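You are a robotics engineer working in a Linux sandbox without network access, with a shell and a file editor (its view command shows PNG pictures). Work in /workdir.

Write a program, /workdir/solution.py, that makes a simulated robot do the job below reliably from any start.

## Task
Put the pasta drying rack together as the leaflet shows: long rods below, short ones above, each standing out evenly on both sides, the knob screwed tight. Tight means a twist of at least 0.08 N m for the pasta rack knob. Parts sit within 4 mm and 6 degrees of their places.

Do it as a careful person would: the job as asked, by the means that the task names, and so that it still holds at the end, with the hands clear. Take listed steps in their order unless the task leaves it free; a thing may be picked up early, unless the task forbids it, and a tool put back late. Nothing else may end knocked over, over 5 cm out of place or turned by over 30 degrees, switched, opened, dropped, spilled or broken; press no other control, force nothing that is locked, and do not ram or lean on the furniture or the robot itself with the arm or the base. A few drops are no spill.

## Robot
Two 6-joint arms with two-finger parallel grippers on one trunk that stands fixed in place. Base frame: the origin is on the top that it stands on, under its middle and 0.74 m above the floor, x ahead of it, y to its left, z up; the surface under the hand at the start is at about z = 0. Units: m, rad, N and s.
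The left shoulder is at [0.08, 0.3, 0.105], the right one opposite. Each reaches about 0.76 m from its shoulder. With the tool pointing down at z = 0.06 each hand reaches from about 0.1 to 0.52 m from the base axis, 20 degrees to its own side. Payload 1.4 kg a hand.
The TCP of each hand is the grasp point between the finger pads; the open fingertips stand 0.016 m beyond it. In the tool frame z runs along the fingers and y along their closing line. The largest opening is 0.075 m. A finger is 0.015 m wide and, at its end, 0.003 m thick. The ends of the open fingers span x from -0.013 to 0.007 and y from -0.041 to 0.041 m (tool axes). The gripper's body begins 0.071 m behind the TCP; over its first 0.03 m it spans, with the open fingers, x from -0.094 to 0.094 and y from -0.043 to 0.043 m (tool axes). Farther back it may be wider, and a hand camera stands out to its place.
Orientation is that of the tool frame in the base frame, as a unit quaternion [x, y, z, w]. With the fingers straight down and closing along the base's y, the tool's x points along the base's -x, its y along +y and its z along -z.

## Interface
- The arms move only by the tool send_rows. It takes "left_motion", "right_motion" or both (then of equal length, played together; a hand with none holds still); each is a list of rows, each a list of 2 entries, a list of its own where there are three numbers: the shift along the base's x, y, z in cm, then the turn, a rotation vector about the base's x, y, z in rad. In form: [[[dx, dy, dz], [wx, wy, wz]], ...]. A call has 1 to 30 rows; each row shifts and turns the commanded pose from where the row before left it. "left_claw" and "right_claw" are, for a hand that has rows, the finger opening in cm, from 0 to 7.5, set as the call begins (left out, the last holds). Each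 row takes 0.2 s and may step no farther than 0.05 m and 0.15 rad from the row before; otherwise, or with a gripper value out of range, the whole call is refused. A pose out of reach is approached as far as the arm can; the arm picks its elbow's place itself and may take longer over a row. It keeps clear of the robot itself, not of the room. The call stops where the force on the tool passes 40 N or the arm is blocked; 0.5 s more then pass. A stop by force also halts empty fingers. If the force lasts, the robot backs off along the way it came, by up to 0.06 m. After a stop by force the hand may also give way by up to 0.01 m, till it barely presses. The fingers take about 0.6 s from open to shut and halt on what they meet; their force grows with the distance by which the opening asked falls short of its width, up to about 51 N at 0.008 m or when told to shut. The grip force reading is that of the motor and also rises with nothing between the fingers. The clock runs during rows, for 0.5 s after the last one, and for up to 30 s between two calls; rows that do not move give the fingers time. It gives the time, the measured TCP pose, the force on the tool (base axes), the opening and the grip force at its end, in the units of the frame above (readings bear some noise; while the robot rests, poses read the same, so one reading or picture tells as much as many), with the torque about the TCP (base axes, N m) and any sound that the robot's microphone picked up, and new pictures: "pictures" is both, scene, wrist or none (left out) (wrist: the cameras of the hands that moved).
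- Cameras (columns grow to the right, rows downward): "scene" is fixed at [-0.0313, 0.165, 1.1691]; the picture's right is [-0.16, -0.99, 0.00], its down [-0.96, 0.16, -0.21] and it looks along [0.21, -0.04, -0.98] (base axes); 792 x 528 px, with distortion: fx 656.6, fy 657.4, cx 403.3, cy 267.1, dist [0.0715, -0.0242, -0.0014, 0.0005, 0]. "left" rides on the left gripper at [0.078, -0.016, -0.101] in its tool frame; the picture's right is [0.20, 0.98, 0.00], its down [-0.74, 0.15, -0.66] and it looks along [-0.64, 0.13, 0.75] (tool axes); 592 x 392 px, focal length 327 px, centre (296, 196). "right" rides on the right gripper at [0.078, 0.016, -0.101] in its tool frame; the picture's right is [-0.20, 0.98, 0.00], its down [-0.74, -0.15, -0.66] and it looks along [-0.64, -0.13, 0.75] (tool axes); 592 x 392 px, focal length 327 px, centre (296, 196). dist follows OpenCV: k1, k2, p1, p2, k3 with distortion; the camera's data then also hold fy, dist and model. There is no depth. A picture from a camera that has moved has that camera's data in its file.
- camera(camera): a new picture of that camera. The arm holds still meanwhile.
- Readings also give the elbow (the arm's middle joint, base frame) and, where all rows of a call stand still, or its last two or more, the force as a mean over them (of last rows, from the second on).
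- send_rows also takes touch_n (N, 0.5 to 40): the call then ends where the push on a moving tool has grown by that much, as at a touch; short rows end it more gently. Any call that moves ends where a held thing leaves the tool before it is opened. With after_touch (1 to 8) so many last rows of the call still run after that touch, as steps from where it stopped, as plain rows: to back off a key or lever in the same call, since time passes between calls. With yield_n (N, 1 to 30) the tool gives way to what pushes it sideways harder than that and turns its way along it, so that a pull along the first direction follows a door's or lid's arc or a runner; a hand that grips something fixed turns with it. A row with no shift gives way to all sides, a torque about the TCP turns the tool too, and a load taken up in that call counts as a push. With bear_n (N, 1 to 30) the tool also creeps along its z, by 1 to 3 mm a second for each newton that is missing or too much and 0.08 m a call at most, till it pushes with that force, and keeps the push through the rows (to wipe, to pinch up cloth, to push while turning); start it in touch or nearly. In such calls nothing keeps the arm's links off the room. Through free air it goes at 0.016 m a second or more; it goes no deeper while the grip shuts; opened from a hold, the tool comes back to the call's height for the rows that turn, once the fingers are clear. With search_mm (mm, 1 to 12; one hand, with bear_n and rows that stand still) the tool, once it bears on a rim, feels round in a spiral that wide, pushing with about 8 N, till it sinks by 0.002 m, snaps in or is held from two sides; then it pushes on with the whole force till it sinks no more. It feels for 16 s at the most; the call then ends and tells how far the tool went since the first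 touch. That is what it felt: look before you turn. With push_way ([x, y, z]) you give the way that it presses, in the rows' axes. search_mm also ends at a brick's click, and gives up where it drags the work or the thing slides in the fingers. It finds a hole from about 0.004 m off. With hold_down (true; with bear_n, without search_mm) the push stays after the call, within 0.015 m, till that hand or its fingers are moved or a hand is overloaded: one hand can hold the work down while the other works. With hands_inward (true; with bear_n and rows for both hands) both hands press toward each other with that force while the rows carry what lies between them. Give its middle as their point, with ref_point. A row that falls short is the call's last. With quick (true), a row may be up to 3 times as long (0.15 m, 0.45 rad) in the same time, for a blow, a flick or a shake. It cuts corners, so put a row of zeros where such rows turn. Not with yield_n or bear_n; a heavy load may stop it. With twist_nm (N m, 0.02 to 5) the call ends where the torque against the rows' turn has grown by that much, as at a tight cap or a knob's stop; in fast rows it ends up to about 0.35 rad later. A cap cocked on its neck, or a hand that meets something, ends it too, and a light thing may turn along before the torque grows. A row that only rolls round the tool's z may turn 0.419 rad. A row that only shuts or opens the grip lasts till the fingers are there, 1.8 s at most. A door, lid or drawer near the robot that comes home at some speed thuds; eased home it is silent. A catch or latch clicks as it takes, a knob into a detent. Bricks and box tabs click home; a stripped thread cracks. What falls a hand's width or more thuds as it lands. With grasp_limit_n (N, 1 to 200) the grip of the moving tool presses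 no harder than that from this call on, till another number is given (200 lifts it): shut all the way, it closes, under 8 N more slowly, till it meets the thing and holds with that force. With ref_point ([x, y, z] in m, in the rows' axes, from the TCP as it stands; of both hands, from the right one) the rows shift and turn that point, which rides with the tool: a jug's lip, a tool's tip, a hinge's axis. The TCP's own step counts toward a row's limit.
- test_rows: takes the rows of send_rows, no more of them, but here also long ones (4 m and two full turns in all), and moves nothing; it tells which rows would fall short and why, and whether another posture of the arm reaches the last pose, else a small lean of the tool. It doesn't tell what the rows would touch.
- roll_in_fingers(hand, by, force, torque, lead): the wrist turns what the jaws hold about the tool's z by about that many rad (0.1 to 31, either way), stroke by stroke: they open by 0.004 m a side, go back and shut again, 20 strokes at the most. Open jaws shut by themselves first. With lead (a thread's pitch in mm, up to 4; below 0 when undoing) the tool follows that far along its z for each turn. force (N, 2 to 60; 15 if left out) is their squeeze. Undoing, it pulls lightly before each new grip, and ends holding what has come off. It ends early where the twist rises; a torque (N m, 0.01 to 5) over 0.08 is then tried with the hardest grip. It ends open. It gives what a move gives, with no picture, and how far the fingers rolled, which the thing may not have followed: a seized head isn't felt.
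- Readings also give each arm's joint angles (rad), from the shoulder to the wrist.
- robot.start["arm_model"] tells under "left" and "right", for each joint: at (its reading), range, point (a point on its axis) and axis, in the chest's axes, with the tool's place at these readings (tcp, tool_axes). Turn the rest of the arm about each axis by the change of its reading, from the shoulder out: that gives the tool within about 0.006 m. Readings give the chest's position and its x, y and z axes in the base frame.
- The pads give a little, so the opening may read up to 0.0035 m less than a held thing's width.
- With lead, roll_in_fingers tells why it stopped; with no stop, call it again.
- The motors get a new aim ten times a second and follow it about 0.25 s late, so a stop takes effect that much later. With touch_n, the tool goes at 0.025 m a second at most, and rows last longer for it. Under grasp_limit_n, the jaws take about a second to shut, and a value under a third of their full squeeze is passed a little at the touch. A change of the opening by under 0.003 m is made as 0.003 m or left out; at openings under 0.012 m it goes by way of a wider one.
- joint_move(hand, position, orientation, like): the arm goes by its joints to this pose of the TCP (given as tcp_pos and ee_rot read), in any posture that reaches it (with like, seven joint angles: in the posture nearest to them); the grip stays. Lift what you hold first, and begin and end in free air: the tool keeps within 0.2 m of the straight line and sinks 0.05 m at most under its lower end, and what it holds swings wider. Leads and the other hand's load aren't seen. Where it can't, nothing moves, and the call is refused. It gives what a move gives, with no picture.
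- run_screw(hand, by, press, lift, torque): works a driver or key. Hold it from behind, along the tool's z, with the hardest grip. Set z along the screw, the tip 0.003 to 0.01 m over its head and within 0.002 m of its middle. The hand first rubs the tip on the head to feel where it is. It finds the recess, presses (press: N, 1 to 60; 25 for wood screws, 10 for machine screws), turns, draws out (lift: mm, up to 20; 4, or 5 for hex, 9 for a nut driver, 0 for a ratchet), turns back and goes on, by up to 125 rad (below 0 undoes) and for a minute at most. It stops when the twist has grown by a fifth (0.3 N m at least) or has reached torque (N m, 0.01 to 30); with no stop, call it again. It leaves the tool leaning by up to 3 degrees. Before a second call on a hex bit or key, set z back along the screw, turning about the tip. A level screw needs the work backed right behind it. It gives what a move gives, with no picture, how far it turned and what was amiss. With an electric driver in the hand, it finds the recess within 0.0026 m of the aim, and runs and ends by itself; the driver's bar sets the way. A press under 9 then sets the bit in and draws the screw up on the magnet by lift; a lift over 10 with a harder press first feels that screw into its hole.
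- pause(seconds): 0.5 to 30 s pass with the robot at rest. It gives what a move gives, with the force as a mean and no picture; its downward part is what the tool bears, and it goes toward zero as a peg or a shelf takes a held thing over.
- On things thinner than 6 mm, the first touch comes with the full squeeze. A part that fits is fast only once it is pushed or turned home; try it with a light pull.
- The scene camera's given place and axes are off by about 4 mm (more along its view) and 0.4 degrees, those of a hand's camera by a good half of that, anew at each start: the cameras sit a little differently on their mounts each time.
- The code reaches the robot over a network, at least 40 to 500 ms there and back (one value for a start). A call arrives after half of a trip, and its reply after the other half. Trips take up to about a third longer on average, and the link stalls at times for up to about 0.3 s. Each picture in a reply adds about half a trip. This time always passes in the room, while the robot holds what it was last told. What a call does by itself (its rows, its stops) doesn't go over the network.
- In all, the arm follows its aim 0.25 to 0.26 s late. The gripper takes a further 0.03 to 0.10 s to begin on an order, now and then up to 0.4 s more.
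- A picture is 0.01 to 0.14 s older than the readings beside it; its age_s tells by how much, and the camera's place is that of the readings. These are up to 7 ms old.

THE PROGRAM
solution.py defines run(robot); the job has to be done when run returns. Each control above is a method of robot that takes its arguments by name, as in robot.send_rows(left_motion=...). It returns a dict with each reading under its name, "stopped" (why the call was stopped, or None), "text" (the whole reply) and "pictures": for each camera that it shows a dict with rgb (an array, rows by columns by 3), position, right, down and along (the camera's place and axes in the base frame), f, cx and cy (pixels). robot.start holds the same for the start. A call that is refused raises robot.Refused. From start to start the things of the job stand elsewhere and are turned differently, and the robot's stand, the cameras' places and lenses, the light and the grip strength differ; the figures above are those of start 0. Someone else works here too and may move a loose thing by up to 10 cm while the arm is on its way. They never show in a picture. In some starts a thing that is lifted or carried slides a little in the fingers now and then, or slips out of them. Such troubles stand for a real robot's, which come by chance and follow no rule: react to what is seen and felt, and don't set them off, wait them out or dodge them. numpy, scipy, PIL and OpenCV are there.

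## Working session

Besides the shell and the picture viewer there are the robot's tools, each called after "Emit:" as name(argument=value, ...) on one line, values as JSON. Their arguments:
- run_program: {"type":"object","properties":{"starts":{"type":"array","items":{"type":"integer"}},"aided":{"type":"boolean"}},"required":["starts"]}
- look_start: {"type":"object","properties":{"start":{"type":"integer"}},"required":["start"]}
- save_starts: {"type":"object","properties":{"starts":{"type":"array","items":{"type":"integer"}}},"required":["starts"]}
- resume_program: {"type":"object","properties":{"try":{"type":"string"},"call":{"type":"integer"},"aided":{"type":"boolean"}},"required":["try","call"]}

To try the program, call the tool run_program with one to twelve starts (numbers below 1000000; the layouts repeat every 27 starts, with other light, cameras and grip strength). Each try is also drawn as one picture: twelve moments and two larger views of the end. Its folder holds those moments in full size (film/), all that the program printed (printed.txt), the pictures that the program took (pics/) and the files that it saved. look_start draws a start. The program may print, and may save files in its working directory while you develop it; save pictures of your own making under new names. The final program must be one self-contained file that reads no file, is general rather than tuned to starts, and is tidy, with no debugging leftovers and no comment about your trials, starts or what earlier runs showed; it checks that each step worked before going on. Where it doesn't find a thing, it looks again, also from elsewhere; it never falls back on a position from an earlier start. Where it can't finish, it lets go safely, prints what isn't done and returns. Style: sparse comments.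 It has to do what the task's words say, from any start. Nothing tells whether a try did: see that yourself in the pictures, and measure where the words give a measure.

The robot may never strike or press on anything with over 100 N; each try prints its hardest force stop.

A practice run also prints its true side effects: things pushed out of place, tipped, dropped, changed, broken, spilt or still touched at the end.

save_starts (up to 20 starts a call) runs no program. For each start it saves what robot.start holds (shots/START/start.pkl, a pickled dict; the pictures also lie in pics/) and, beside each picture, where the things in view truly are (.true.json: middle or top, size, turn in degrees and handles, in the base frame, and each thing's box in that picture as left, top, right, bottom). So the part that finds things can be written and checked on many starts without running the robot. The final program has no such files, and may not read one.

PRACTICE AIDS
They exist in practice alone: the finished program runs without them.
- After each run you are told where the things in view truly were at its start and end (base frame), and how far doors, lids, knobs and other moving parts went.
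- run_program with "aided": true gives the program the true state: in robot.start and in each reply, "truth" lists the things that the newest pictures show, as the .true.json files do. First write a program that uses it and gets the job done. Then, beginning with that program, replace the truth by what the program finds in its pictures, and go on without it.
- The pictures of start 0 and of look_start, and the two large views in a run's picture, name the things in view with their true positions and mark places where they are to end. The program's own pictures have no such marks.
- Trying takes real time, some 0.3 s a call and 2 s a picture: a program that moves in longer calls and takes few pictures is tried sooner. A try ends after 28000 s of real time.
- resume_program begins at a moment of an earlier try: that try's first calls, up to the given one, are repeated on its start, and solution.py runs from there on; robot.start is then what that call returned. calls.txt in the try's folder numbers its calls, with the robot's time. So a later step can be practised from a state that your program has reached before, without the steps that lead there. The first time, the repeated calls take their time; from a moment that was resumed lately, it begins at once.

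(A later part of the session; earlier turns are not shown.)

```bash
cd /workdir; cat dev/src/a_geometry.py dev/src/b_shapes.py
```

```text
"""Assembles the pasta drying rack: post into the foot, seven rods from the bottom up, knob on top.

The arms' readings are some degrees off, so the program keeps one Gaussian belief over the arms' errors and the
parts' poses and refines it by fitting the parts' outlines to the edges in every picture.
"""
import itertools
from collections import namedtuple
from contextlib import suppress
from functools import cache

import cv2
import numpy as np
from scipy.linalg import block_diag
from scipy.ndimage import minimum_filter1d
from scipy.spatial.transform import Rotation

MM = 1e-3
DEG = np.pi / 180
EX, EY, EZ = np.eye(3)
X, Y, Z = range(3)
norm = np.linalg.norm


class Setback(Exception):
    """A step did not work out; it may be tried again."""


class Shortfall(Setback):
    """The robot kept an arm from going all the way."""


class Defeat(Exception):
    """A step has been tried often enough."""


# ---------------------------------------------------------------- geometry (poses are 4 x 4, or stacks of them)

def spin(vector):
    return Rotation.from_rotvec(vector).as_matrix() if np.ndim(vector) > 1 else cv2.Rodrigues(np.array(vector, float))[0]


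def spin_of(T):
    return Rotation.from_matrix(T[..., :3, :3]).as_rotvec()


def frame(R, p=np.zeros(3)):
    T = np.zeros(np.broadcast_shapes(R.shape[:-2], np.shape(p)[:-1]) + (4, 4))
    T[..., :3, :3], T[..., :3, 3], T[..., 3, 3] = R, p, 1
    return T


def shift(p):
    return frame(np.eye(3), p)


def slide(axis, distance):
    return shift(np.multiply.outer(distance, np.eye(3)[axis]))


def turn(axis, angle):
    T = shift(np.zeros(np.shape(angle) + (3,)))
    i, j = (axis + 1) % 3, (axis + 2) % 3
    T[..., i, i] = T[..., j, j] = np.cos(angle)
    T[..., j, i], T[..., i, j] = np.sin(angle), -np.sin(angle)
    return T


def about(point, T):
    return shift(point) @ T @ shift(-point)


def inverse(T):
    R = T[..., :3, :3].swapaxes(-1, -2)
    return frame(R, -(R @ T[..., :3, 3:])[..., 0])


def carry(T, points):
    return np.asarray(points) @ T[..., :3, :3].swapaxes(-1, -2) + (T[..., None, :3, 3] if np.ndim(points) > 1 else T[..., :3, 3])


def unit(v):
    return v / (norm(v, axis=-1, keepdims=True) + 1e-12)


def wrap(angle, period=2 * np.pi):
    return (angle + period / 2) % period - period / 2


def ramp(x, zero, one):
    return np.clip((x - zero) / (one - zero), 0, 1)


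def bearing(v):
    return np.arctan2(v[..., 1], v[..., 0])


def swing(a, b):
    """The shortest rotation vector that takes direction a to b."""
    axis = np.cross(a, b)
    return unit(axis) * np.arctan2(norm(axis, axis=-1), np.sum(a * b, -1))[..., None]


def gap(A, B):
    trace = np.sum(A[..., :3, :3] * B[..., :3, :3], (-1, -2))
    return norm((B - A)[..., :3, 3], axis=-1), np.arccos(np.clip((trace - 1) / 2, -1, 1))


def line(A, B):
    far, wide = gap(A, B)
    t = np.linspace(0, 1, int(far / 0.005 + wide / 0.03) + 2)[:, None]
    return frame(spin(spin_of(B @ inverse(A)) * t) @ A[:3, :3], A[:3, 3] + (B - A)[:3, 3] * t)


# ---------------------------------------------------------------- kinematics

SIDES = {'left': 1, 'right': -1}
UPPER_ARM, FOREARM, FOREARM_BEND, WRIST_LINK = 0.264, np.hypot(0.06, 0.245), np.arctan2(0.06, 0.245), 0.074
JOINT_AXES = [Z, Y, Y, Y, X, Z]
LINKS = shift([(0.02, 0, 0), (0, 0, UPPER_ARM), (-0.06, 0, 0.245), (0, 0, WRIST_LINK), (0, 0, 0), (0.044, 0, 0.1663)])
JOINT_LOW = np.array([-2.5, -1.5359, 0.035, -1.5359, -1.5359, -2.059])
JOINT_HIGH = np.array([2.5, 2.059, 3.054, 1.5359, 1.5359, 2.059])
LINK_WEIGHT = np.array([0, 14, 10, 4.5, 4, 6])


def shoulder(side):
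    return np.array([0.06, 0.3 * side, 0.105])


def chain(side, q):
    """The poses of the six links and of the tool."""
    poses, T = [], shift(shoulder(side))
    for i, axis in enumerate(JOINT_AXES):
        poses.append(T @ turn(axis, q[..., i]))
        T = poses[-1] @ LINKS[i]
    return np.array(poses + [T])


def joints_for(side, T):
    w = carry(T, -LINKS[5, :3, 3]) - shoulder(side)
    M = turn(Z, -bearing(w)) @ T
    pitch = np.arctan2(M[..., 0, 2], M[..., 2, 2]) % (2 * np.pi)
    out, up = norm(w[..., :2], axis=-1) - 0.02 - WRIST_LINK * np.sin(pitch), w[..., 2] - WRIST_LINK * np.cos(pitch)
    bend = np.arccos(np.clip((out ** 2 + up ** 2 - UPPER_ARM ** 2 - FOREARM ** 2) / (2 * UPPER_ARM * FOREARM), -1, 1))
    lift = np.arctan2(out, up) - np.arctan2(FOREARM * np.sin(bend), UPPER_ARM + FOREARM * np.cos(bend))
    elbow = bend + FOREARM_BEND
    return np.stack([bearing(w), lift, elbow, pitch - lift - elbow, -np.arcsin(np.clip(M[..., 1, 2], -1, 1)),
                     np.arctan2(M[..., 1, 0], M[..., 1, 1])], -1)


def joint_room(q):
    """How far the posture is from the joints' ends, a stretched arm, a folded wrist and a wrist over the shoulder."""
    low = np.maximum(JOINT_LOW, [-1.7, -1.3, FOREARM_BEND + 0.2, -2, -1.42, -3])
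    high = np.minimum(JOINT_HIGH, [1.7, 2, 2.85, 2, 1.42, 3])
    pitches = np.cumsum(q[..., 1:4], -1) - [0, FOREARM_BEND, 0]
    out = np.sin(pitches) @ [UPPER_ARM, FOREARM, WRIST_LINK]
    return np.min([np.minimum(q - low, high - q).min(-1), 4 * (out - 0.03), pitches[..., 2] - 0.4], 0)


def screws(side, q):
    """The tool's world twist for each joint, as columns."""
    links = chain(side, q)[:6]
    axes = links[range(6), :3, JOINT_AXES]
    return np.vstack([np.cross(links[:, :3, 3], axes).T, axes.T])


def weight_torques(side, q):
    links = chain(side, q)
    points, axes = links[:6, :3, 3], links[range(6), :3, JOINT_AXES]
    centres = (points + np.vstack([points[1:], carry(links[5], [0.02, 0, 0.16])])) / 2
    moment = np.cumsum((LINK_WEIGHT[:, None] * centres)[::-1], 0)[::-1]
    lever = moment - np.cumsum(LINK_WEIGHT[::-1])[::-1, None] * points
    return axes[:, 1] * lever[:, 0] - axes[:, 0] * lever[:, 1]


def read_joints(name, reply):
    """The joint angles in a reply, sharpened by its reading of the tool's pose."""
    side = SIDES[name]
    q = (reply[name + '_joint angles'] - np.pi / 2 * np.eye(7)[5])[[0, 1, 3, 4, 5, 6]] * [-side, 1, 1, 1, -side, -side]
    T = chain(side, q)[6]
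    off = inverse(T) @ frame(Rotation.from_quat(reply[name + '_ee_rot']).as_matrix(), reply[name + '_tcp_pos'])
    trust = np.array([8, 8, 8, 0.8, 0.8, 0.8])
    J = trust[:, None] * np.linalg.solve(twists(T), screws(side, q))
    return q + np.linalg.solve(J.T @ J + np.eye(6), J.T @ (trust * np.r_[off[:3, 3], spin_of(off)]))


def camera_mount(side):
    along, right = unit(np.array([-0.6431, 0.1332 * side, 0.7542])), unit(np.array([0.1332 * side, 0.6431, 0]))
    return frame(np.array([right, np.cross(along, right), along]).T, (0.078, -0.0161 * side, -0.1008))


# ---------------------------------------------------------------- the parts' shapes, each about its own z

FOOT_RADIUS, FOOT_HEIGHT = 0.085, 0.03
SOCKET = (0.012, 0.008)
POST_FLAT, POST_LENGTH, TENON_LENGTH, STUD_LENGTH = 0.017, 0.235, 0.021, 0.014
THREAD_DEPTH = 0.008  # the knob slides so far down the stud before it has to be turned
HOLE_RADIUS = 0.0062
HOLES = [slide(Z, 0.0552 + 0.027 * i) @ turn(Z, 45 * i * DEG) @ turn(Y, np.pi / 2) for i in range(7)]
ROD_RADIUS, LONG, SHORT = 0.006, 0.30, 0.22
REST_HEIGHT, REST_PITCH = 0.018, 0.046
KNOB_RADIUS, KNOB_WAIST = 0.016, 0.017
KNOB_HEAD = [(0.0118, 0.005), (0.0158, 0.01), (0.0159, 0.024), (0.0112, 0.0307)]
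KNOB_NECK = [(0.0129, 0), (0.0118, 0.005)]
ALL_ROUND = turn(Z, np.arange(0, 360, 15) * DEG)
OUTLINE, HOLE_RIM, CREASE = range(3)


def ring(radius, z, n=48, phase=0.0):
    a = phase + np.arange(n) * 2 * np.pi / n
    return np.c_[radius * np.cos(a), radius * np.sin(a), np.full(n, z)]


def lathe(profile, n=48, phase=0.0):
    return np.vstack([ring(r, z, n, phase) for r, z in profile])


def on_axis(*heights):
    return np.outer(heights, EZ)


def rectangle(a, b, z):
    return np.array([[a, b, z], [-a, b, z], [-a, -b, z], [a, -b, z]])


def lattice(*values):
    return np.array(list(itertools.product(*values)), float)


def loop(corners, kind):
    return corners, np.roll(corners, -1, 0), kind


def weighted(*groups):
    return np.vstack([np.c_[points, np.full(len(points), w / len(points))] for points, w in groups])


def box_distance(points, low, high):
    return norm(points - np.clip(points, low, high), axis=-1)


def bite(hold):
    """How far the fingertips reach past the axis of the part that they hold."""
    return np.sum(carry(hold, FINGER[:2])[..., :2] * unit(hold[..., None, :2, 2]), -1).max(-1)


class Shape:
    """What a part looks like and how it can be held.

    solids: corners of its convex pieces. probes: places that show (+) or don't show (-) its colour.
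    restings, yaws: how it can lie on the table. symmetries: turns that change nothing.
    holds: poses of a hand on it, of which only the firm ones do for fitting it. jaws: the opening before and in a hold.
    """

    restings, yaws, symmetries, firm = [np.eye(4)], [0], turn(Z, np.array([0, np.pi])), True

    def __init__(self, colour, solids, probes, width=0.0, weight=0.0):
        self.colour, self.solids, self.probes, self.width, self.weight = colour, solids, probes, width, weight
        self.jaws = width + 0.026, 0
        self.drums = [(norm(s[:, :2], axis=1).max(), s[:, 2].min(), s[:, 2].max()) for s in solids]
        self.middle = solids[0].mean(0)
        self.balls = np.array([[0, 0, z, r] for r, low, high in self.drums
                               for z in np.linspace(low + 0.6 * r, high - 0.6 * r, int((high - low) / 0.018) + 1)])

    def marks(self, eye):
        """Edges on the first solid's faces, as seen from eye."""
        return []

    def spare_bite(self, hold):
        """How much deeper the hold is than it has to be to last."""
        return np.inf

    def distance(self, points):
        flat = np.stack([norm(points[..., :2], axis=-1), points[..., 2]], -1)
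        return np.min([box_distance(flat, (0, low), (r, high)) for r, low, high in self.drums], 0)

    def lying(self, height):
        return slide(Z, height) @ turn(Y, np.pi / 2) @ shift(-self.middle)

    def set_holds(self, places, leans, depths, cost, rolls=(0,)):
        """Holds across the axis: at places along it (mm), leaning (degrees), with the axis so far beyond the TCP (mm)."""
        place, lean, depth, roll, flip = (lattice(places, leans, depths, rolls, (0, 180)) * [MM, DEG, MM, DEG, DEG]).T
        holds = slide(Z, place) @ turn(Z, roll) @ turn(Y, np.pi / 2 + lean) @ turn(Z, flip) @ slide(Z, -depth)
        fits = (self.distance(carry(holds, HAND_BALLS[:, :3])) - HAND_BALLS[:, 3]).min(1) > 0.004
        self.holds, self.costs = holds[fits], (cost(place, lean) + 40 * (depth - depth.min()))[fits]


class Foot(Shape):
    def __init__(self):
        body = lathe([(FOOT_RADIUS, 0), (FOOT_RADIUS, FOOT_HEIGHT - 0.005), (FOOT_RADIUS - 0.005, FOOT_HEIGHT)], 96)
        probes = weighted((lathe([(r, FOOT_HEIGHT) for r in (0.04, 0.062, 0.072, 0.079)], 12), 1),
                          (lathe([(r, 0.018) for r in (0.091, 0.1)], 12), -0.7))
        super().__init__('wood', [body], probes)
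        lean = np.array([-15, 0, 15]) * DEG
        self.holds = slide(Z, FOOT_HEIGHT) @ turn(Y, np.pi - lean) @ shift([0.003, 0, -0.006])  # fingertips in the socket
        self.costs, self.jaws = abs(lean), (0, 0.007)

    def marks(self, eye):
        return [loop(rectangle(*SOCKET, FOOT_HEIGHT), HOLE_RIM)]


class Post(Shape):
    def __init__(self):
        corner = POST_FLAT / np.cos(np.pi / 8)
        body = lathe([(corner, 0), (corner, POST_LENGTH)], 8, np.pi / 8)
        tenon = np.vstack([rectangle(*SOCKET, 0), rectangle(*SOCKET, -TENON_LENGTH)])
        along = np.linspace(0, POST_LENGTH - 0.005, 10)
        probes = weighted((lathe([(0.011, z) for z in along], 4), 1), (lathe([(0.032, z) for z in along], 8), -0.7),
                          (on_axis(-TENON_LENGTH - 0.01, POST_LENGTH + 0.012), -0.15))
        super().__init__('wood', [body, tenon], probes, 2 * POST_FLAT, 1.4)
        self.drums.append((0.003, POST_LENGTH, POST_LENGTH + STUD_LENGTH))
        self.restings, self.yaws = self.lying(POST_FLAT) @ turn(Z, np.arange(4) * np.pi / 4), np.arange(0, 360, 6) * DEG
        self.set_holds((115, 145, 175, 210), (-25, 0, 12, 28, 42), (3, 9), rolls=range(0, 180, 15),
                       cost=lambda place, lean: 3 * (place - 0.115) + 0.1 * abs(lean))
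        self.firm = abs(wrap(bearing(self.holds[:, :3, 1]), np.pi / 4)) < DEG

    def lookalikes(self, T):
        return [T @ about(self.middle, turn(X, end) @ turn(Z, roll * np.pi / 4)) for end in (0, np.pi) for roll in range(4)]

    def marks(self, eye):
        def faces(i):
            return eye[0] * np.cos(i * np.pi / 4) + eye[1] * np.sin(i * np.pi / 4) - POST_FLAT

        edges = []
        for (i, hole), side in itertools.product(enumerate(HOLES), (1, -1)):
            if faces(i + 2 - 2 * side) > 0.3 * norm(eye - hole[:3, 3]):
                edges.append(loop(carry(hole, ring(HOLE_RADIUS, side * POST_FLAT, 24)), HOLE_RIM))
        for i in range(8):
            if min(faces(i), faces(i + 1)) > 0.3 * norm(eye[:2]):
                edges.append((self.solids[0][[i]], self.solids[0][[i + 8]], CREASE))
        return edges


class Rod(Shape):
    def __init__(self, length):
        self.half = h = length / 2
        body = lathe([(0.0035, -h), (ROD_RADIUS, 0.004 - h), (ROD_RADIUS, h - 0.004), (0.0035, h)], 24)
        along = np.linspace(0.004 - h, h - 0.004, 16)
        probes = weighted((on_axis(*along), 1), (lathe([(0.015, z) for z in along[::3]], 4), -0.6),
                          (on_axis(*(s * (h + d) for s in (1, -1) for d in (0.005, 0.015, 0.03))), -0.5))
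        super().__init__('rod', [body], probes, 2 * ROD_RADIUS, 0.8 * length)
        self.restings, self.yaws, self.jaws = [self.lying(ROD_RADIUS)], np.arange(0, 180, 3) * DEG, (0.032, 0)
        self.symmetries = np.concatenate([ALL_ROUND, ALL_ROUND @ turn(X, np.pi)])
        self.set_holds(-np.linspace(48, h / MM - 16, 5), (-42, -28, -14, 0, 14, 28, 42), (3, 11),
                       cost=lambda place, lean: 0.5 * abs(place) + 0.2 * abs(lean))
        self.holds = self.holds @ slide(Z, np.maximum(ROD_RADIUS - bite(self.holds), 0))
        self.firm = self.spare_bite(self.holds) > 0.005 * (abs(self.holds[:, 2, 3]) > 0.1)

    def spare_bite(self, hold):
        return bite(hold) - 0.002 - 0.025 * abs(hold[..., 2, 3])

    def lookalikes(self, T):
        return [T]


class Knob(Shape):
    def __init__(self):
        rays = unit(np.delete(lattice(*[(-1, 0, 1)] * 3), 13, 0))
        probes = weighted((0.012 * rays + KNOB_WAIST * EZ, 1.1), (0.027 * rays + KNOB_WAIST * EZ, -0.8))
        super().__init__('red', [lathe(KNOB_HEAD, 32), lathe(KNOB_NECK, 32)], probes, 2 * KNOB_RADIUS, 0.2)
        self.restings, self.symmetries = [np.eye(4), self.lying(KNOB_RADIUS)], ALL_ROUND
        self.set_holds([KNOB_WAIST / MM], (5, 15, 25, 35, 45, 47, 52, 60, 75, 90), [1], cost=lambda place, lean: 0 * lean)

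    def lookalikes(self, T):
        turns = [np.eye(4), turn(X, np.pi), *ALL_ROUND[::2] @ turn(Y, np.pi / 2)]
        return [shift(carry(T, self.middle)) @ R @ shift(-self.middle) for R in turns]


class Leaflet:
    """A board that leans back along x from its lower edge."""

    colour, drums, middle = 'paper', [], np.zeros(3)
    restings, yaws = [np.eye(4)], np.arange(-44, 45, 4) * DEG
    board = turn(Y, 35 * DEG)
    solids = [carry(board, lattice([0], [-0.21, 0.21], [0, 0.325]))]
    across = np.linspace(-0.2, 0.2, 11)
    probes = weighted((carry(board, lattice([0], across, [0.012, 0.03, 0.07, 0.12, 0.2, 0.3])), 0.7),
                      (carry(board, lattice([0], [-0.2, 0.2], [0.015, 0.04, 0.07, 0.1])), 0.3),
                      (carry(board, lattice([0], [-0.25, -0.222, 0.222, 0.25], [0.015, 0.04, 0.07])), -0.3),
                      (lattice([-0.01, -0.03, -0.06], across, [0]), -0.7))

    def distance(self, points):
        return box_distance(carry(inverse(self.board), points), (0, -0.21, 0), (0.2, 0.21, 0.325)) - 0.006


class Rest:
    """The bars that a row of rods lies on. It is found by those rods; they point along x, the second over the origin."""

    colour, drums, middle = 'rod', [], np.zeros(3)
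    restings, yaws = [np.eye(4)], np.arange(0, 180, 3) * DEG

    def __init__(self, length, count):
        rod, self.span, self.sides = Rod(length), 0.3 * length, np.array([-1.5, count - 1.5]) * REST_PITCH
        self.seats = slide(Y, (np.arange(count) - 1) * REST_PITCH) @ rod.lying(REST_HEIGHT)
        self.probes = np.vstack(place_balls(self.seats, rod.probes)) / [1, 1, 1, count]
        self.solids = [lattice([-self.span - 0.01, self.span + 0.01], self.sides, [0, REST_HEIGHT])]

    def distance(self, points):
        folded = np.where([True, False, False], abs(points), points)
        bars = box_distance(folded, (self.span - 0.008, self.sides[0], 0), (self.span + 0.008, self.sides[1], REST_HEIGHT))
        return np.minimum(bars, box_distance(folded - EY * self.sides.mean(), (0, -0.009, 0), (self.span, 0.009, 0.0045)))


class Crown:
    """The room that a finished rack may take up, however it is turned and if it is shifted a little."""

    shape = Shape('rod', [lathe([(length / 2 + 0.04, z) for z in (0, top)]) for length, top in ((LONG, 0.175), (SHORT, 0.26))], None)


def hits_drum(eye, points, drum, margin):
    """Whether the sight lines from eye to the points pass through a cylinder about z."""
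    radius, low, high = drum
    d = points - eye
    a, b = np.sum(d[..., :2] ** 2, -1) + 1e-12, np.sum((d * eye)[..., :2], -1)
    square = b * b - a * (np.sum(eye[..., :2] ** 2, -1) - (radius + margin) ** 2)
    root = np.sqrt(np.maximum(square, 0))
    ends = [(z - eye[..., 2]) / (d[..., 2] + 1e-12) for z in (low - margin, high + margin)]
    enter, leave = np.maximum((-b - root) / a, np.minimum(*ends)), np.minimum((-b + root) / a, np.maximum(*ends))
    return (square > 0) & (np.maximum(enter, 0) < np.minimum(leave, 1))


# ---------------------------------------------------------------- the robot's shape

FINGER = np.array([[8, 0, 17], [-8.3, 0.1, 10.8], [6.4, 2.7, 15.1], [4.2, 0.3, -4.3], [8.6, 7.3, -13.7],
                   [2.7, 3.1, -52.6], [-70.6, 2.9, -63.1], [7.7, 27.6, -59.3], [-14, 24, -78], [-16, 0, -74.4]]) * MM
SLIDER = lattice([-14], [-37, 22], [-55, -80]) * MM
RAIL = lattice([-14], [-46, 46], [-59, -80]) * MM
OPEN = 0.075

# Balls (x, y, z, radius) that wrap a finger, the hand and, by their number in the chain, the links.
FINGER_BALLS = np.array([[3, 2, 11, 5], [-5, 2, 8, 5], [-4, 3, -4, 9], [-1, 6, -21, 10], [-21, 4, -22, 10],
                         [-4, 11, -44, 14], [-28, 7, -42, 12], [-48, 4, -49, 9]]) * MM
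HAND_BALLS = np.vstack([lattice([-12, -44, -76], [-28, 28], [-77], [21]),
                        [[84, 0, -108, 28], [45, 0, -112, 16], [12, 0, -115, 14]]]) * MM
LINK_BALLS = [(5, np.array([[0, 0, 48, 34], [0, 0, 0, 37]]) * MM),
              (3, np.array([[-62, 0, 74, 42], [0, 0, 0, 46]]) * MM),
              (2, np.array([[-60, 0, z, 38] for z in (195, 145, 95, 45)]) * MM),
              (1, np.array([[0, 0, 264, 55], [0, 0, 200, 43], [0, 0, 140, 43], [0, 0, 75, 43], [0, 0, 0, 56]]) * MM),
              (0, np.array([[0, 0, -65, 54]]) * MM)]
FINGER_END, HAND_END, WRIST_END, ARM_END = 16, 25, 29, 39
NO_BALLS = np.zeros((0, 4))
ARM_COLUMN = np.array([[0, 0, -65, 54], [15, 0, 0, 60], [0, 0, 70, 70], [0, 0, 140, 85], [20, 0, 220, 110], [40, 0, 330, 140]]) * MM
MAST = np.array([[0, 0, 30, 56], [0, 0, 70, 40], *([-z / 10, 0, z, 30] for z in range(110, 800, 40))]) * MM
BODY = np.vstack([MAST, lattice([60], [-370, -230, 230, 370], [30], [53]) * MM])


def gripper_solids(opening):
    finger = FINGER + EY * opening / 2
    return [piece * [1, s, 1] for piece in (finger[:7], finger[4:]) for s in (1, -1)] + [SLIDER + EY * opening / 2, RAIL]


def place_balls(T, balls):
    centres = carry(T, balls[..., :3])
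    return np.concatenate([centres, np.broadcast_to(balls[..., 3:], centres[..., :1].shape)], -1)


def ball_gaps(a, b):
    """For each ball of a, the gap to the nearest of b."""
    p, q = a[..., :3], b[..., :3].swapaxes(-1, -2)
    apart = np.sum(p * p, -1, keepdims=True) + np.sum(q * q, -2, keepdims=True) - 2 * p @ q
    return (np.sqrt(abs(apart)) - b[..., None, :, 3]).min(-1, initial=1.0) - a[..., 3]


def arm_balls(links, opening):
    finger = FINGER_BALLS + [0, opening / 2, 0, 0]
    hand = np.vstack([finger, finger * [1, -1, 1, 1], HAND_BALLS])
    return np.concatenate([place_balls(links[i], balls) for i, balls in [(6, hand)] + LINK_BALLS], -2)
```

```bash
cd /workdir; cat dev/lib.py | head -150; cat dev/x12.py; cat dev/mk.sh; ls runs/040_start134/film; ls runs/040_start134/pics | tail -5
```

```text
import glob,pickle,sys,os,json,time
os.environ['OPENBLAS_NUM_THREADS']='1'
for f in sorted(glob.glob('/workdir/dev/src/*.py'))+['/workdir/dev/harness.py']: exec(compile(open(f).read(),f,'exec'))
log=print
def grid(ims,cols,out='/workdir/dev/v.png'):
    ims=list(ims)
    while len(ims)%cols: ims.append(np.zeros_like(ims[0]))
    cv2.imwrite(out,np.vstack([np.hstack(ims[i:i+cols]) for i in range(0,len(ims),cols)]))
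def moment(run,i):
    job,cam,o=_load(f'{run}/dbg/{i:03d}.pkl'); arm=cam.parent
    return job,View(o['pictures'][cam.name],cam,job.arms),o
class Fake:
    def __init__(s,n): s.start=pickle.load(open(f'/workdir/shots/{n}/start.pkl','rb'))
def old_view(b,run,i):
    """replays picture i of an old run into bench b"""
    job,cam,o=_load(f'{run}/dbg/{i:03d}.pkl')
    for a,c in zip(b.arms,job.arms): a.take_reading(c.read); a.trail=c.trail; a.terms=a.error_terms(a.read,a.trail); a.opening=c.opening
    arm={a.name:a for a in b.arms}.get(cam.name)
    return View(o['pictures'][cam.name],arm.camera if arm else b.scene_camera,b.arms),o
def truths(s):
    th={}
    for f in glob.glob(f'/workdir/shots/{s}/pics/*.true.json'):
        for t in json.load(open(f))['things']: th[(t['name'],tuple(t['centre']))]=t
    if s==3: th[1]=dict(name='leaflet',centre=[0.651,0.392,0],yaw=-94)
    if s==26: th[1]=dict(name='leaflet',centre=[0.66,0.40,0],yaw=-90)
    return list(th.values())
def layout(s,cls=None):
    """a job with everything at its true place"""
    b=(cls or Job)(Fake(s)); th=truths(s); g=lambda n:[t for t in th if t['name'].endswith(n)]
    P=lambda t,d=0:shift(np.array(t['centre'])*[1,1,0])@turn(Z,(t['yaw']+d)*DEG); z=spread(1,0.3)
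    b.foot.put(P(g('foot')[0]),z); b.knob.put(P(g('knob')[0]),z); b.post.put(P(g('post')[0],41)@b.post.shape.restings[0],z)
    b.leaflet.put(P(g('leaflet')[0],90)@slide(X,-0.0965),z)
    for rest,rods,n in zip(b.rests,(b.rods[:4],b.rods[4:]),('long drying rod','short drying rod')):
        rest.put(P(sorted(g(n),key=lambda t:t['centre'][0])[1]),z)
        for rod,T in zip(rods,rest.pose@rest.shape.seats): rod.put(T,z,rest)
    b.widen_bounds()
    for a in b.arms: a.take_reading(PARKS[0].copy())
    return b
def zoom(v,p,half=40,sc=7,things=(),pts=()):
    c=v.project(np.array(p))[0]; M=np.array([[sc,0,sc*(half-c[0])],[0,sc,sc*(half-c[1])]])
    im=cv2.warpAffine(v.rgb.clip(0,255).astype(np.uint8)[:,:,::-1],M,(2*half*sc,)*2,flags=cv2.INTER_CUBIC)
    U=[contour(v,t,[t])[1] for t in things]+([v.project(np.array(pts))[0]] if len(pts) else [])
    for uv in U:
        for u in uv: cv2.circle(im,tuple(int(x) for x in (M@np.r_[u,1]).clip(-1e4,1e4)),1,(0,255,0),-1)
    return im
def assemble(b,n=7):
    z=spread(1,0.3); b.post.put(b.foot.pose@slide(Z,FOOT_HEIGHT),z,b.foot)
    for rod,H in list(zip(b.rods,HOLES))[:n]: rod.put(b.post.pose@H,z,b.post)
def plan_view(b,extra=(),sc=520):
    """top and side sketch of a job's belief"""
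    ims=[]
    for view in (0,1):
        im=np.full((520 if view==0 else 330,760,3),255,np.uint8)
        P=(lambda p:(int(380-p[1]*sc),int(400-p[0]*sc))) if view==0 else (lambda p:(int(380-p[1]*sc),int(320-p[2]*sc)))
        for t in b.things:
            if t.known:
                for s in t.shape.solids: cv2.polylines(im,[cv2.convexHull(np.array([P(p) for p in carry(t.pose,s)]))],True,(0,90,160),1)
        for balls,c in [(MAST,(0,0,0))]+[(a.balls(load=a.load()),c) for a,c in zip(b.arms,((200,0,0),(0,150,0)))]+[(e,(0,0,255)) for e in extra]:
            for q in balls: cv2.circle(im,P(q),int(q[3]*sc),c,1)
        ims.append(im)
    return np.vstack(ims)
def brief():
    return ' '.join(f"{t['name'].split()[-1] if 'rod' not in t['name'] else t['name'][0]+'rod'}({t['centre'][0]*1e3:.0f},{t['centre'][1]*1e3:.0f},{t['centre'][2]*1e3:.0f} y{t['yaw']:.0f} t{t['tilt']:.0f})" for t in _G['truth'] or [] if 'rest' not in t['name'] and 'leaf' not in t['name'] and ('rod' not in t['name'] or abs(t['centre'][2] - 0.018) > 0.0015))
def _wrap(cls, name, pre=None, post=None):
    f = getattr(cls, name)
    def g(s, *a, **k):
        if pre: log(name, pre(s, *a, **k))
        r = f(s, *a, **k)
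        if post: log(name, 'done', post(s, r, *a, **k))
        return r
    setattr(cls, name, g)
def _trace():
    P = lambda p: f'{p.arm.name} {p.score:.2f} hold {pp(p.hold)}'
    _wrap(Hands, 'lift', lambda s, t, p: f'{t.name} {P(p)}', lambda s, r, t, p: f'{pp(inverse(t.seen_from(p.arm)))} w {p.arm.opening*1e3:.1f}')
    _wrap(Hands, 'guide', lambda s, t, p, **k: f'{t.name} {P(p)} by {pp(inverse(p.way[0]) @ p.way[-1])}')
    _wrap(Hands, 'lay_down', lambda s, a, T: f'{a.name} {pp(T)}')
    _wrap(Hands, 'release', lambda s, a, onto=None: a.name)
    _wrap(Cell, 'park', lambda s, a, *_: a.name)
    _wrap(Bench, 'search', lambda s, t, **k: t.name)
    _wrap(Bench, 'study', lambda s, t: t.name, lambda s, r, t: f'{r} {pp(t.pose)}')
    pr = lambda j: f'progress {np.round(np.array(j.progress()) * 1e3, 1)} doubt {np.round(j.thing.doubt_from(j.base, j.tip) * 1e3, 2)}'
    _wrap(Job, 'glance', None, lambda s, r, j, v, **k: f'{r} {pr(j)}')
    _wrap(Joint, 'settle', None, lambda j, r, *a: pr(j))
    _wrap(Job, 'present', lambda s, j, *a: j.thing.name)
    _wrap(Job, 'has_entered', lambda s, j: pr(j), lambda s, r, j: r)
    _wrap(Job, 'push_rod', lambda s, j, d: f'{j.arm.name} {d*1e3:.1f}')
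    _wrap(Job, 'leave', lambda s, j, *a: pr(j))
    _wrap(Job, 'recover', lambda s: '')
    _wrap(Job, 'measure', lambda s, t, *a: t.name, lambda s, r, t, *a: f'{pp(t.seen_from(t.parent))} foot {pp(s.foot.pose)}\n      TRUTH {brief()}')
    _init = Setback.__init__
    def init(s, *a): _init(s, *a); log('SETBACK', *a, '@', '/'.join(f.name for f in _tb.extract_stack()[-7:-1] if f.name != 'g'), '\n      TRUTH', brief())
    Setback.__init__ = init
    _attempt = Job.attempt
    def attempt(s, step, *a, **k):
        t0 = _time.process_time(); r = _attempt(s, step, *a, **{**k, 'tries': TRIES}); checkpoint(s, step.__name__ + ''.join(map(str, a[:1])) + 'b' * (s.knob in s.rack and bool(a))); return r
    Job.attempt = attempt
TRIES = 2
def run(robot):
    try:
        b = restore(robot, '038_start134/ck_ready'); _trace()
        b.attempt(b.fit_rod, 6)
    except Exception: log(_tb.format_exc()); print(_tb.format_exc()[-200:])
#!/bin/bash
cd /workdir; cat dev/src/*.py dev/harness.py $1 > solution.py; python -m pyflakes solution.py 2>/dev/null | grep -v "_time\|_tb\|redefinition" ; python -c "import solution"
00_0s.png
01_31s.png
02_87s.png
03_139s.png
04_227s.png
05_330s.png
06_514s.png
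07_720s.png
08_892s.png
09_1047s.png
10_1301s.png
11_1514s.png
521_left.png
524_left.json
524_left.png
526_right.json
526_right.png
```

View /workdir/runs/040_start134/film.png

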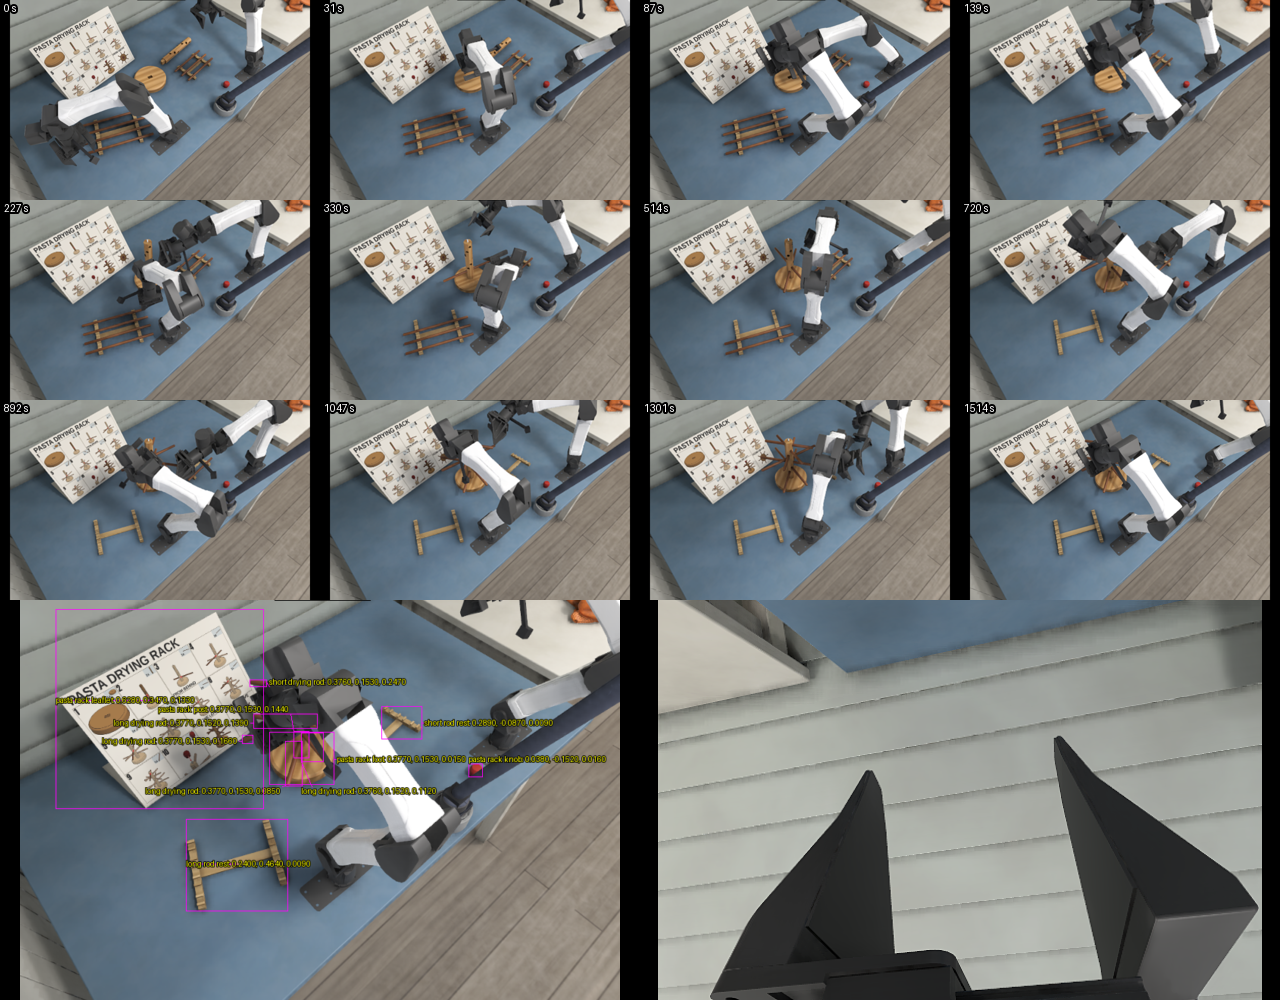

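```bash
cd /workdir; cat dev/src/e_arm.py; sed -n 1,200p dev/harness.py
```

```text
# ---------------------------------------------------------------- moving one arm

class Arm(Linkage):
    """Postures and poses given to an arm are true ones; it works out the readings and leads them past friction."""

    FRICTION = np.array([5.7, 5.5, 9, 11, 10, 7.4]) * 1e-3
    LOAD_FRICTION = np.array([0, 1.1, 0, 0, 0, 0]) * 1e-3
    DROOP = np.array([0, 0.4, 0.3, 0, 0, 0]) * 1e-3
    STIFFNESS = np.array([80, 80, 80, 20, 20, 20])

    def __init__(self, cell, name):
        super().__init__(cell.belief, name, read_joints(name, cell.robot.start))
        self.cell, self.held, self.busy, self.claim = cell, None, False, NO_BALLS
        self.note(cell.robot.start)
        self.aim, self.aim_doubt = chain(self.side, self.read)[6], 1

    def note(self, reply):
        self.take_reading(read_joints(self.name, reply))
        self.opening = reply[self.name + '_gripper_width']

    def load(self):
        """Balls round what the hand holds, in the tool's axes."""
        return place_balls(self.held.seen_from(self), self.held.shape.balls) if self.held else NO_BALLS

    def balls(self, q=None, opening=None, load=NO_BALLS):
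        links = self.links(self.joints if q is None else q)
        return np.concatenate([arm_balls(links, self.opening if opening is None else opening), place_balls(links[6], load)], -2)

    def room(self, T):
        return joint_room(self.posture(T) - self.error(self.terms)) / 0.2 - 0.15

    @property
    def hold(self):
        return inverse(self.held.seen_from(self))

    def holding(self, T):
        """The pose of the hand that puts what it holds at T."""
        return T @ self.hold

    def doubt_hold(self, move, pivot):
        """Allows for the held thing having slid along the pads (mm) and pivoted between them (degrees)."""
        B = twists(self.hold)
        self.held.loosen(B @ spread(move * np.array([1, 0.4, 1]), pivot * np.array([0.3, 1, 0.3])) @ B.T)

    def lost_hold(self):
        return self.held is not None and self.opening < self.held.shape.width - 0.007

    def send(self, aims, opening=None):
        rows = []
        for aim in aims:
            row = np.array([(aim - self.aim)[:3, 3] * 100, spin_of(aim @ inverse(self.aim))])
            pieces = int(max(norm(row[0]) / 4.9, norm(row[1]) / 0.148)) + 1
            rows += [(row / pieces).tolist()] * pieces
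            self.aim = aim
        claw = {} if opening is None else {self.name + '_claw': opening * 100}
        for i in range(0, len(rows), 30):
            try:
                reply = self.cell.robot.send_rows(**{self.name + '_motion': rows[i:i + 30]}, **claw)
                trouble = reply['stopped'] or 'out of reach' * ('out of reach' in reply['text'])
                for arm in self.cell.arms:
                    arm.note(reply)
            except self.cell.robot.Refused as refusal:
                trouble = f'refused, {refusal}'
            if trouble:
                self.aim, self.aim_doubt = chain(self.side, self.read)[6], 20
                raise (Shortfall if trouble == 'out of reach' else Setback)(f'the {self.name} arm stopped: {trouble}')
            if self.lost_hold():
                raise Setback(f'the {self.held.name} has left the fingers')

    def set_jaws(self, opening):
        self.send([self.aim] * 3, opening)

    def aim_for(self, q, way, press=0):
        """The aim that brings the joints to q when they come the given way (+1, -1, or 0 to rest), pressing down (N)."""
        torque, T = weight_torques(self.side, q), chain(self.side, q)[6]
        point = carry(T @ self.held.local, self.held.shape.middle) if self.held else T[:3, 3]
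        lift = (self.held.shape.weight if self.held else 0) - press
        lead = ((self.FRICTION + self.LOAD_FRICTION * abs(torque)) * way - self.DROOP * torque
                + np.r_[EZ, np.cross(point, EZ)] @ screws(self.side, q) * lift / self.STIFFNESS)
        return chain(self.side, np.clip(self.reading_for(q) + lead, JOINT_LOW + 0.005, JOINT_HIGH - 0.005))[6]

    def learn(self, T, drift=0.1):
        """Takes a part of what a free move missed pose T by as an error in the record of the robot's aim."""
        self.aim_doubt = gain = (self.aim_doubt + drift) / (self.aim_doubt + drift + 1)
        off = inverse(T) @ self.pose
        self.aim = self.aim @ nudge(gain * np.r_[off[:3, 3].clip(-0.008, 0.008), spin_of(off).clip(-0.03, 0.03)])

    def drive(self, path, pace=1.0, opening=None, press=0):
        """Follows a dense path of postures, easing in and out."""
        path = np.vstack([self.joints, path])
        tools = chain(self.side, path)[6]
        far, wide = gap(tools[:-1], tools[1:])
        time = np.r_[0, np.cumsum(np.max([far / 0.04, wide / 0.13, abs(np.diff(path, axis=0)).max(1) / 0.15], 0) / pace + 1e-9)]
        steps = np.cumsum(np.r_[0.3, 0.7, np.ones(int(time[-1])), 0.7, 0.3, 0.1])
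        stops = np.array([np.interp(steps / steps[-1] * time[-1], time, joint) for joint in path.T]).T
        aims, way = [], np.zeros(6)
        for i, (before, q) in enumerate(zip(np.vstack([path[0], stops]), stops)):
            way = np.clip(way + (q - before) / 0.002, -1, 1)
            aims.append(self.aim_for(q, way, min(press, 6 * (i + 1))))
        self.send(aims + [aims[-1]] * (3 if press > 6 else 1) + [self.aim_for(path[-1], 0)], opening)

    def follow(self, poses, pace=0.5, **options):
        path = self.posture(poses)
        if joint_room(path).min() < -0.08:
            raise Setback(f'the {self.name} arm cannot go that way')
        self.drive(path, pace, **options)

    def glide(self, T, pace=0.5, **options):
        self.follow(line(self.pose, T), pace, **options)

    def settle(self, T, within, onward, point=np.zeros(3), tries=6):
        """Comes at pose T again and again, each joint from the same side, until a point of the hand is on its line."""
        goal = self.posture(T)
        run_up = goal - self.posture(shift(-0.005 * onward) @ T)
        way = np.where(run_up < -0.001, -1, 1)
        run_up = way * np.clip(abs(run_up), 0.008, 0.04)
        for _ in range(tries):
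            off = carry(self.pose, point) - carry(T, point)
            if norm(off - 0.7 * (off @ onward) * onward) < within and gap(self.pose, T)[1] < 0.015:
                break
            if gap(self.pose, T)[0] > 0.004 or gap(self.pose, T)[1] > 0.03:
                self.glide(T, 0.3)
            else:
                self.send([self.aim_for(goal - run_up, -way)] * 2
                          + [self.aim_for(goal - run_up * s, way) for s in (0.8, 0.4, 0.1, 0, 0)] + [self.aim_for(goal, 0.5 * way)])
            self.learn(T, 0.6)




# ================================================================ DEV HARNESS
import pickle as _pk, time as _time, os as _os, traceback as _tb
np.set_printoptions(precision=4, suppress=True, linewidth=200)
class _Pick(_pk.Pickler):
    def persistent_id(s, o):
        if isinstance(o, _Rec): return 'ROBOT'
        if isinstance(o, type) and globals().get(o.__name__) is o and o.__module__ == Thing.__module__: return o.__name__
class _Unpick(_pk.Unpickler):
    def persistent_load(s, n): return _G.get('robot') if n == 'ROBOT' else globals()[n]
def _save(name, o):
    with open(name, 'wb') as f: _Pick(f, 2).dump(o)
def _load(name): return _Unpick(open(name, 'rb')).load()
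_G = dict(n=0, pic=0, t=0, truth=None)
class _Rec:
    def __init__(s, r): s.r = r; s.start = r.start; s.Refused = r.Refused; _G['robot'] = s; _G['truth'] = r.start.get('truth')
    def __getattr__(s, name):
        def f(**k):
            o = getattr(s.r, name)(**k); _G['n'] += 1; _G['t'] = o.get('time_s', _G['t']); _G['last'] = o
            if o.get('truth'): _G['truth'] = o['truth']
            odd = {a: b for a, b in o.items() if b is not None and a not in ('text', 'truth', 'pictures', 'time_s') and not a.startswith(('left_', 'right_', 'chest')) and 'joints allow' not in a}
            if odd and name != 'camera': log('  !!', odd)
            return o
        return f
def log(*a):
    with open('log.txt', 'a') as f: print(f"[{_G['n']} {_G['t']:.0f}s]", *a, file=f)
def overlay(view, matches, sc=2):
    im = cv2.resize(np.clip(view.rgb, 0, 255).astype(np.uint8)[:, :, ::-1], None, fx=sc, fy=sc, interpolation=cv2.INTER_CUBIC)
    for m in matches:
        uv = view.project(carry(m.thing.pose, m.points))[0]; r = m.misfit()[0]
        for u, ok in zip(uv, m.found & (abs(r) < 1.2)):
            cv2.circle(im, tuple(int(c) for c in np.round(((u.clip(-999, 9999) + 0.5) * sc - 0.5) * 8)), 8 if sc > 1 else 4, (0, 255, 0) if ok else (255, 0, 255), -1, cv2.LINE_AA, 3)
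    return im
def _instrument():
    global fit
    _fit, _picture = fit, Cell.picture
    def picture(self, arm=None):
        v = _picture(self, arm); _G['pic'] += 1; v.id = _G['pic']; v.fits = 0
        _os.makedirs('dbg', exist_ok=True); _save(f'dbg/{v.id:03d}.pkl', (self, v.camera, _G['last']))
        cv2.imwrite(f'dbg/{v.id:03d}.jpg', overlay(v, [], 1)); return v
    def fit2(view, things, others, *a, **k):
        before = [inverse(view.camera.pose) @ t.pose for t in things]
        ms, s = _fit(view, things, others, *a, **k); view.fits += 1
        log(f'   fit {view.id}.{view.fits} {view.camera.name} surprise {s:.0f}', ' | '.join(f"{m.thing.name} n{len(m.kind)} {m.share(OUTLINE):.2f}/{m.ends() if isinstance(m.thing.shape, Rod) else m.share(HOLE_RIM):.2f} d{gap(b, inverse(view.pose) @ m.thing.pose)[0] * 1e3:.1f}" for m, b in zip(ms, before)))
        cv2.imwrite(f'dbg/{view.id:03d}.jpg' if view.fits == 1 else f'dbg/{view.id:03d}_{view.fits}.jpg', overlay(view, ms)); return ms, s
    fit, Cell.picture = fit2, picture
def checkpoint(job, name):
    _save(f"ck_{name}.pkl", job); log('CHECKPOINT', name)
def truth(name):
    return [(t['centre'], t['yaw'], t['tilt']) for t in _G['truth'] or [] if t['name'].endswith(name)]
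def restore(robot, path):
    _instrument(); _Rec(robot); b = _load('/workdir/runs/' + path + '.pkl'); b = b[0] if isinstance(b, tuple) else b; b.__class__ = Job
    for a in b.arms: a.note(robot.start)
    return b
def pp(T): return np.round(np.r_[T[:3, 3] * 1e3, spin_of(T) / DEG], 1)
def trace_settle():
    _send = Arm.send
    def send(s, aims, *a, **k):
        before = s.read.copy(); r = _send(s, aims, *a, **k)
        log('      send', s.name[0], len(aims), 'lead', np.round((joints_for(s.side, aims[-2]) - before) * 1e3, 1), 'rest', np.round((joints_for(s.side, aims[-1]) - before) * 1e3, 1), 'went', np.round((s.read - before) * 1e3, 1)); return r
    Arm.send = send
```

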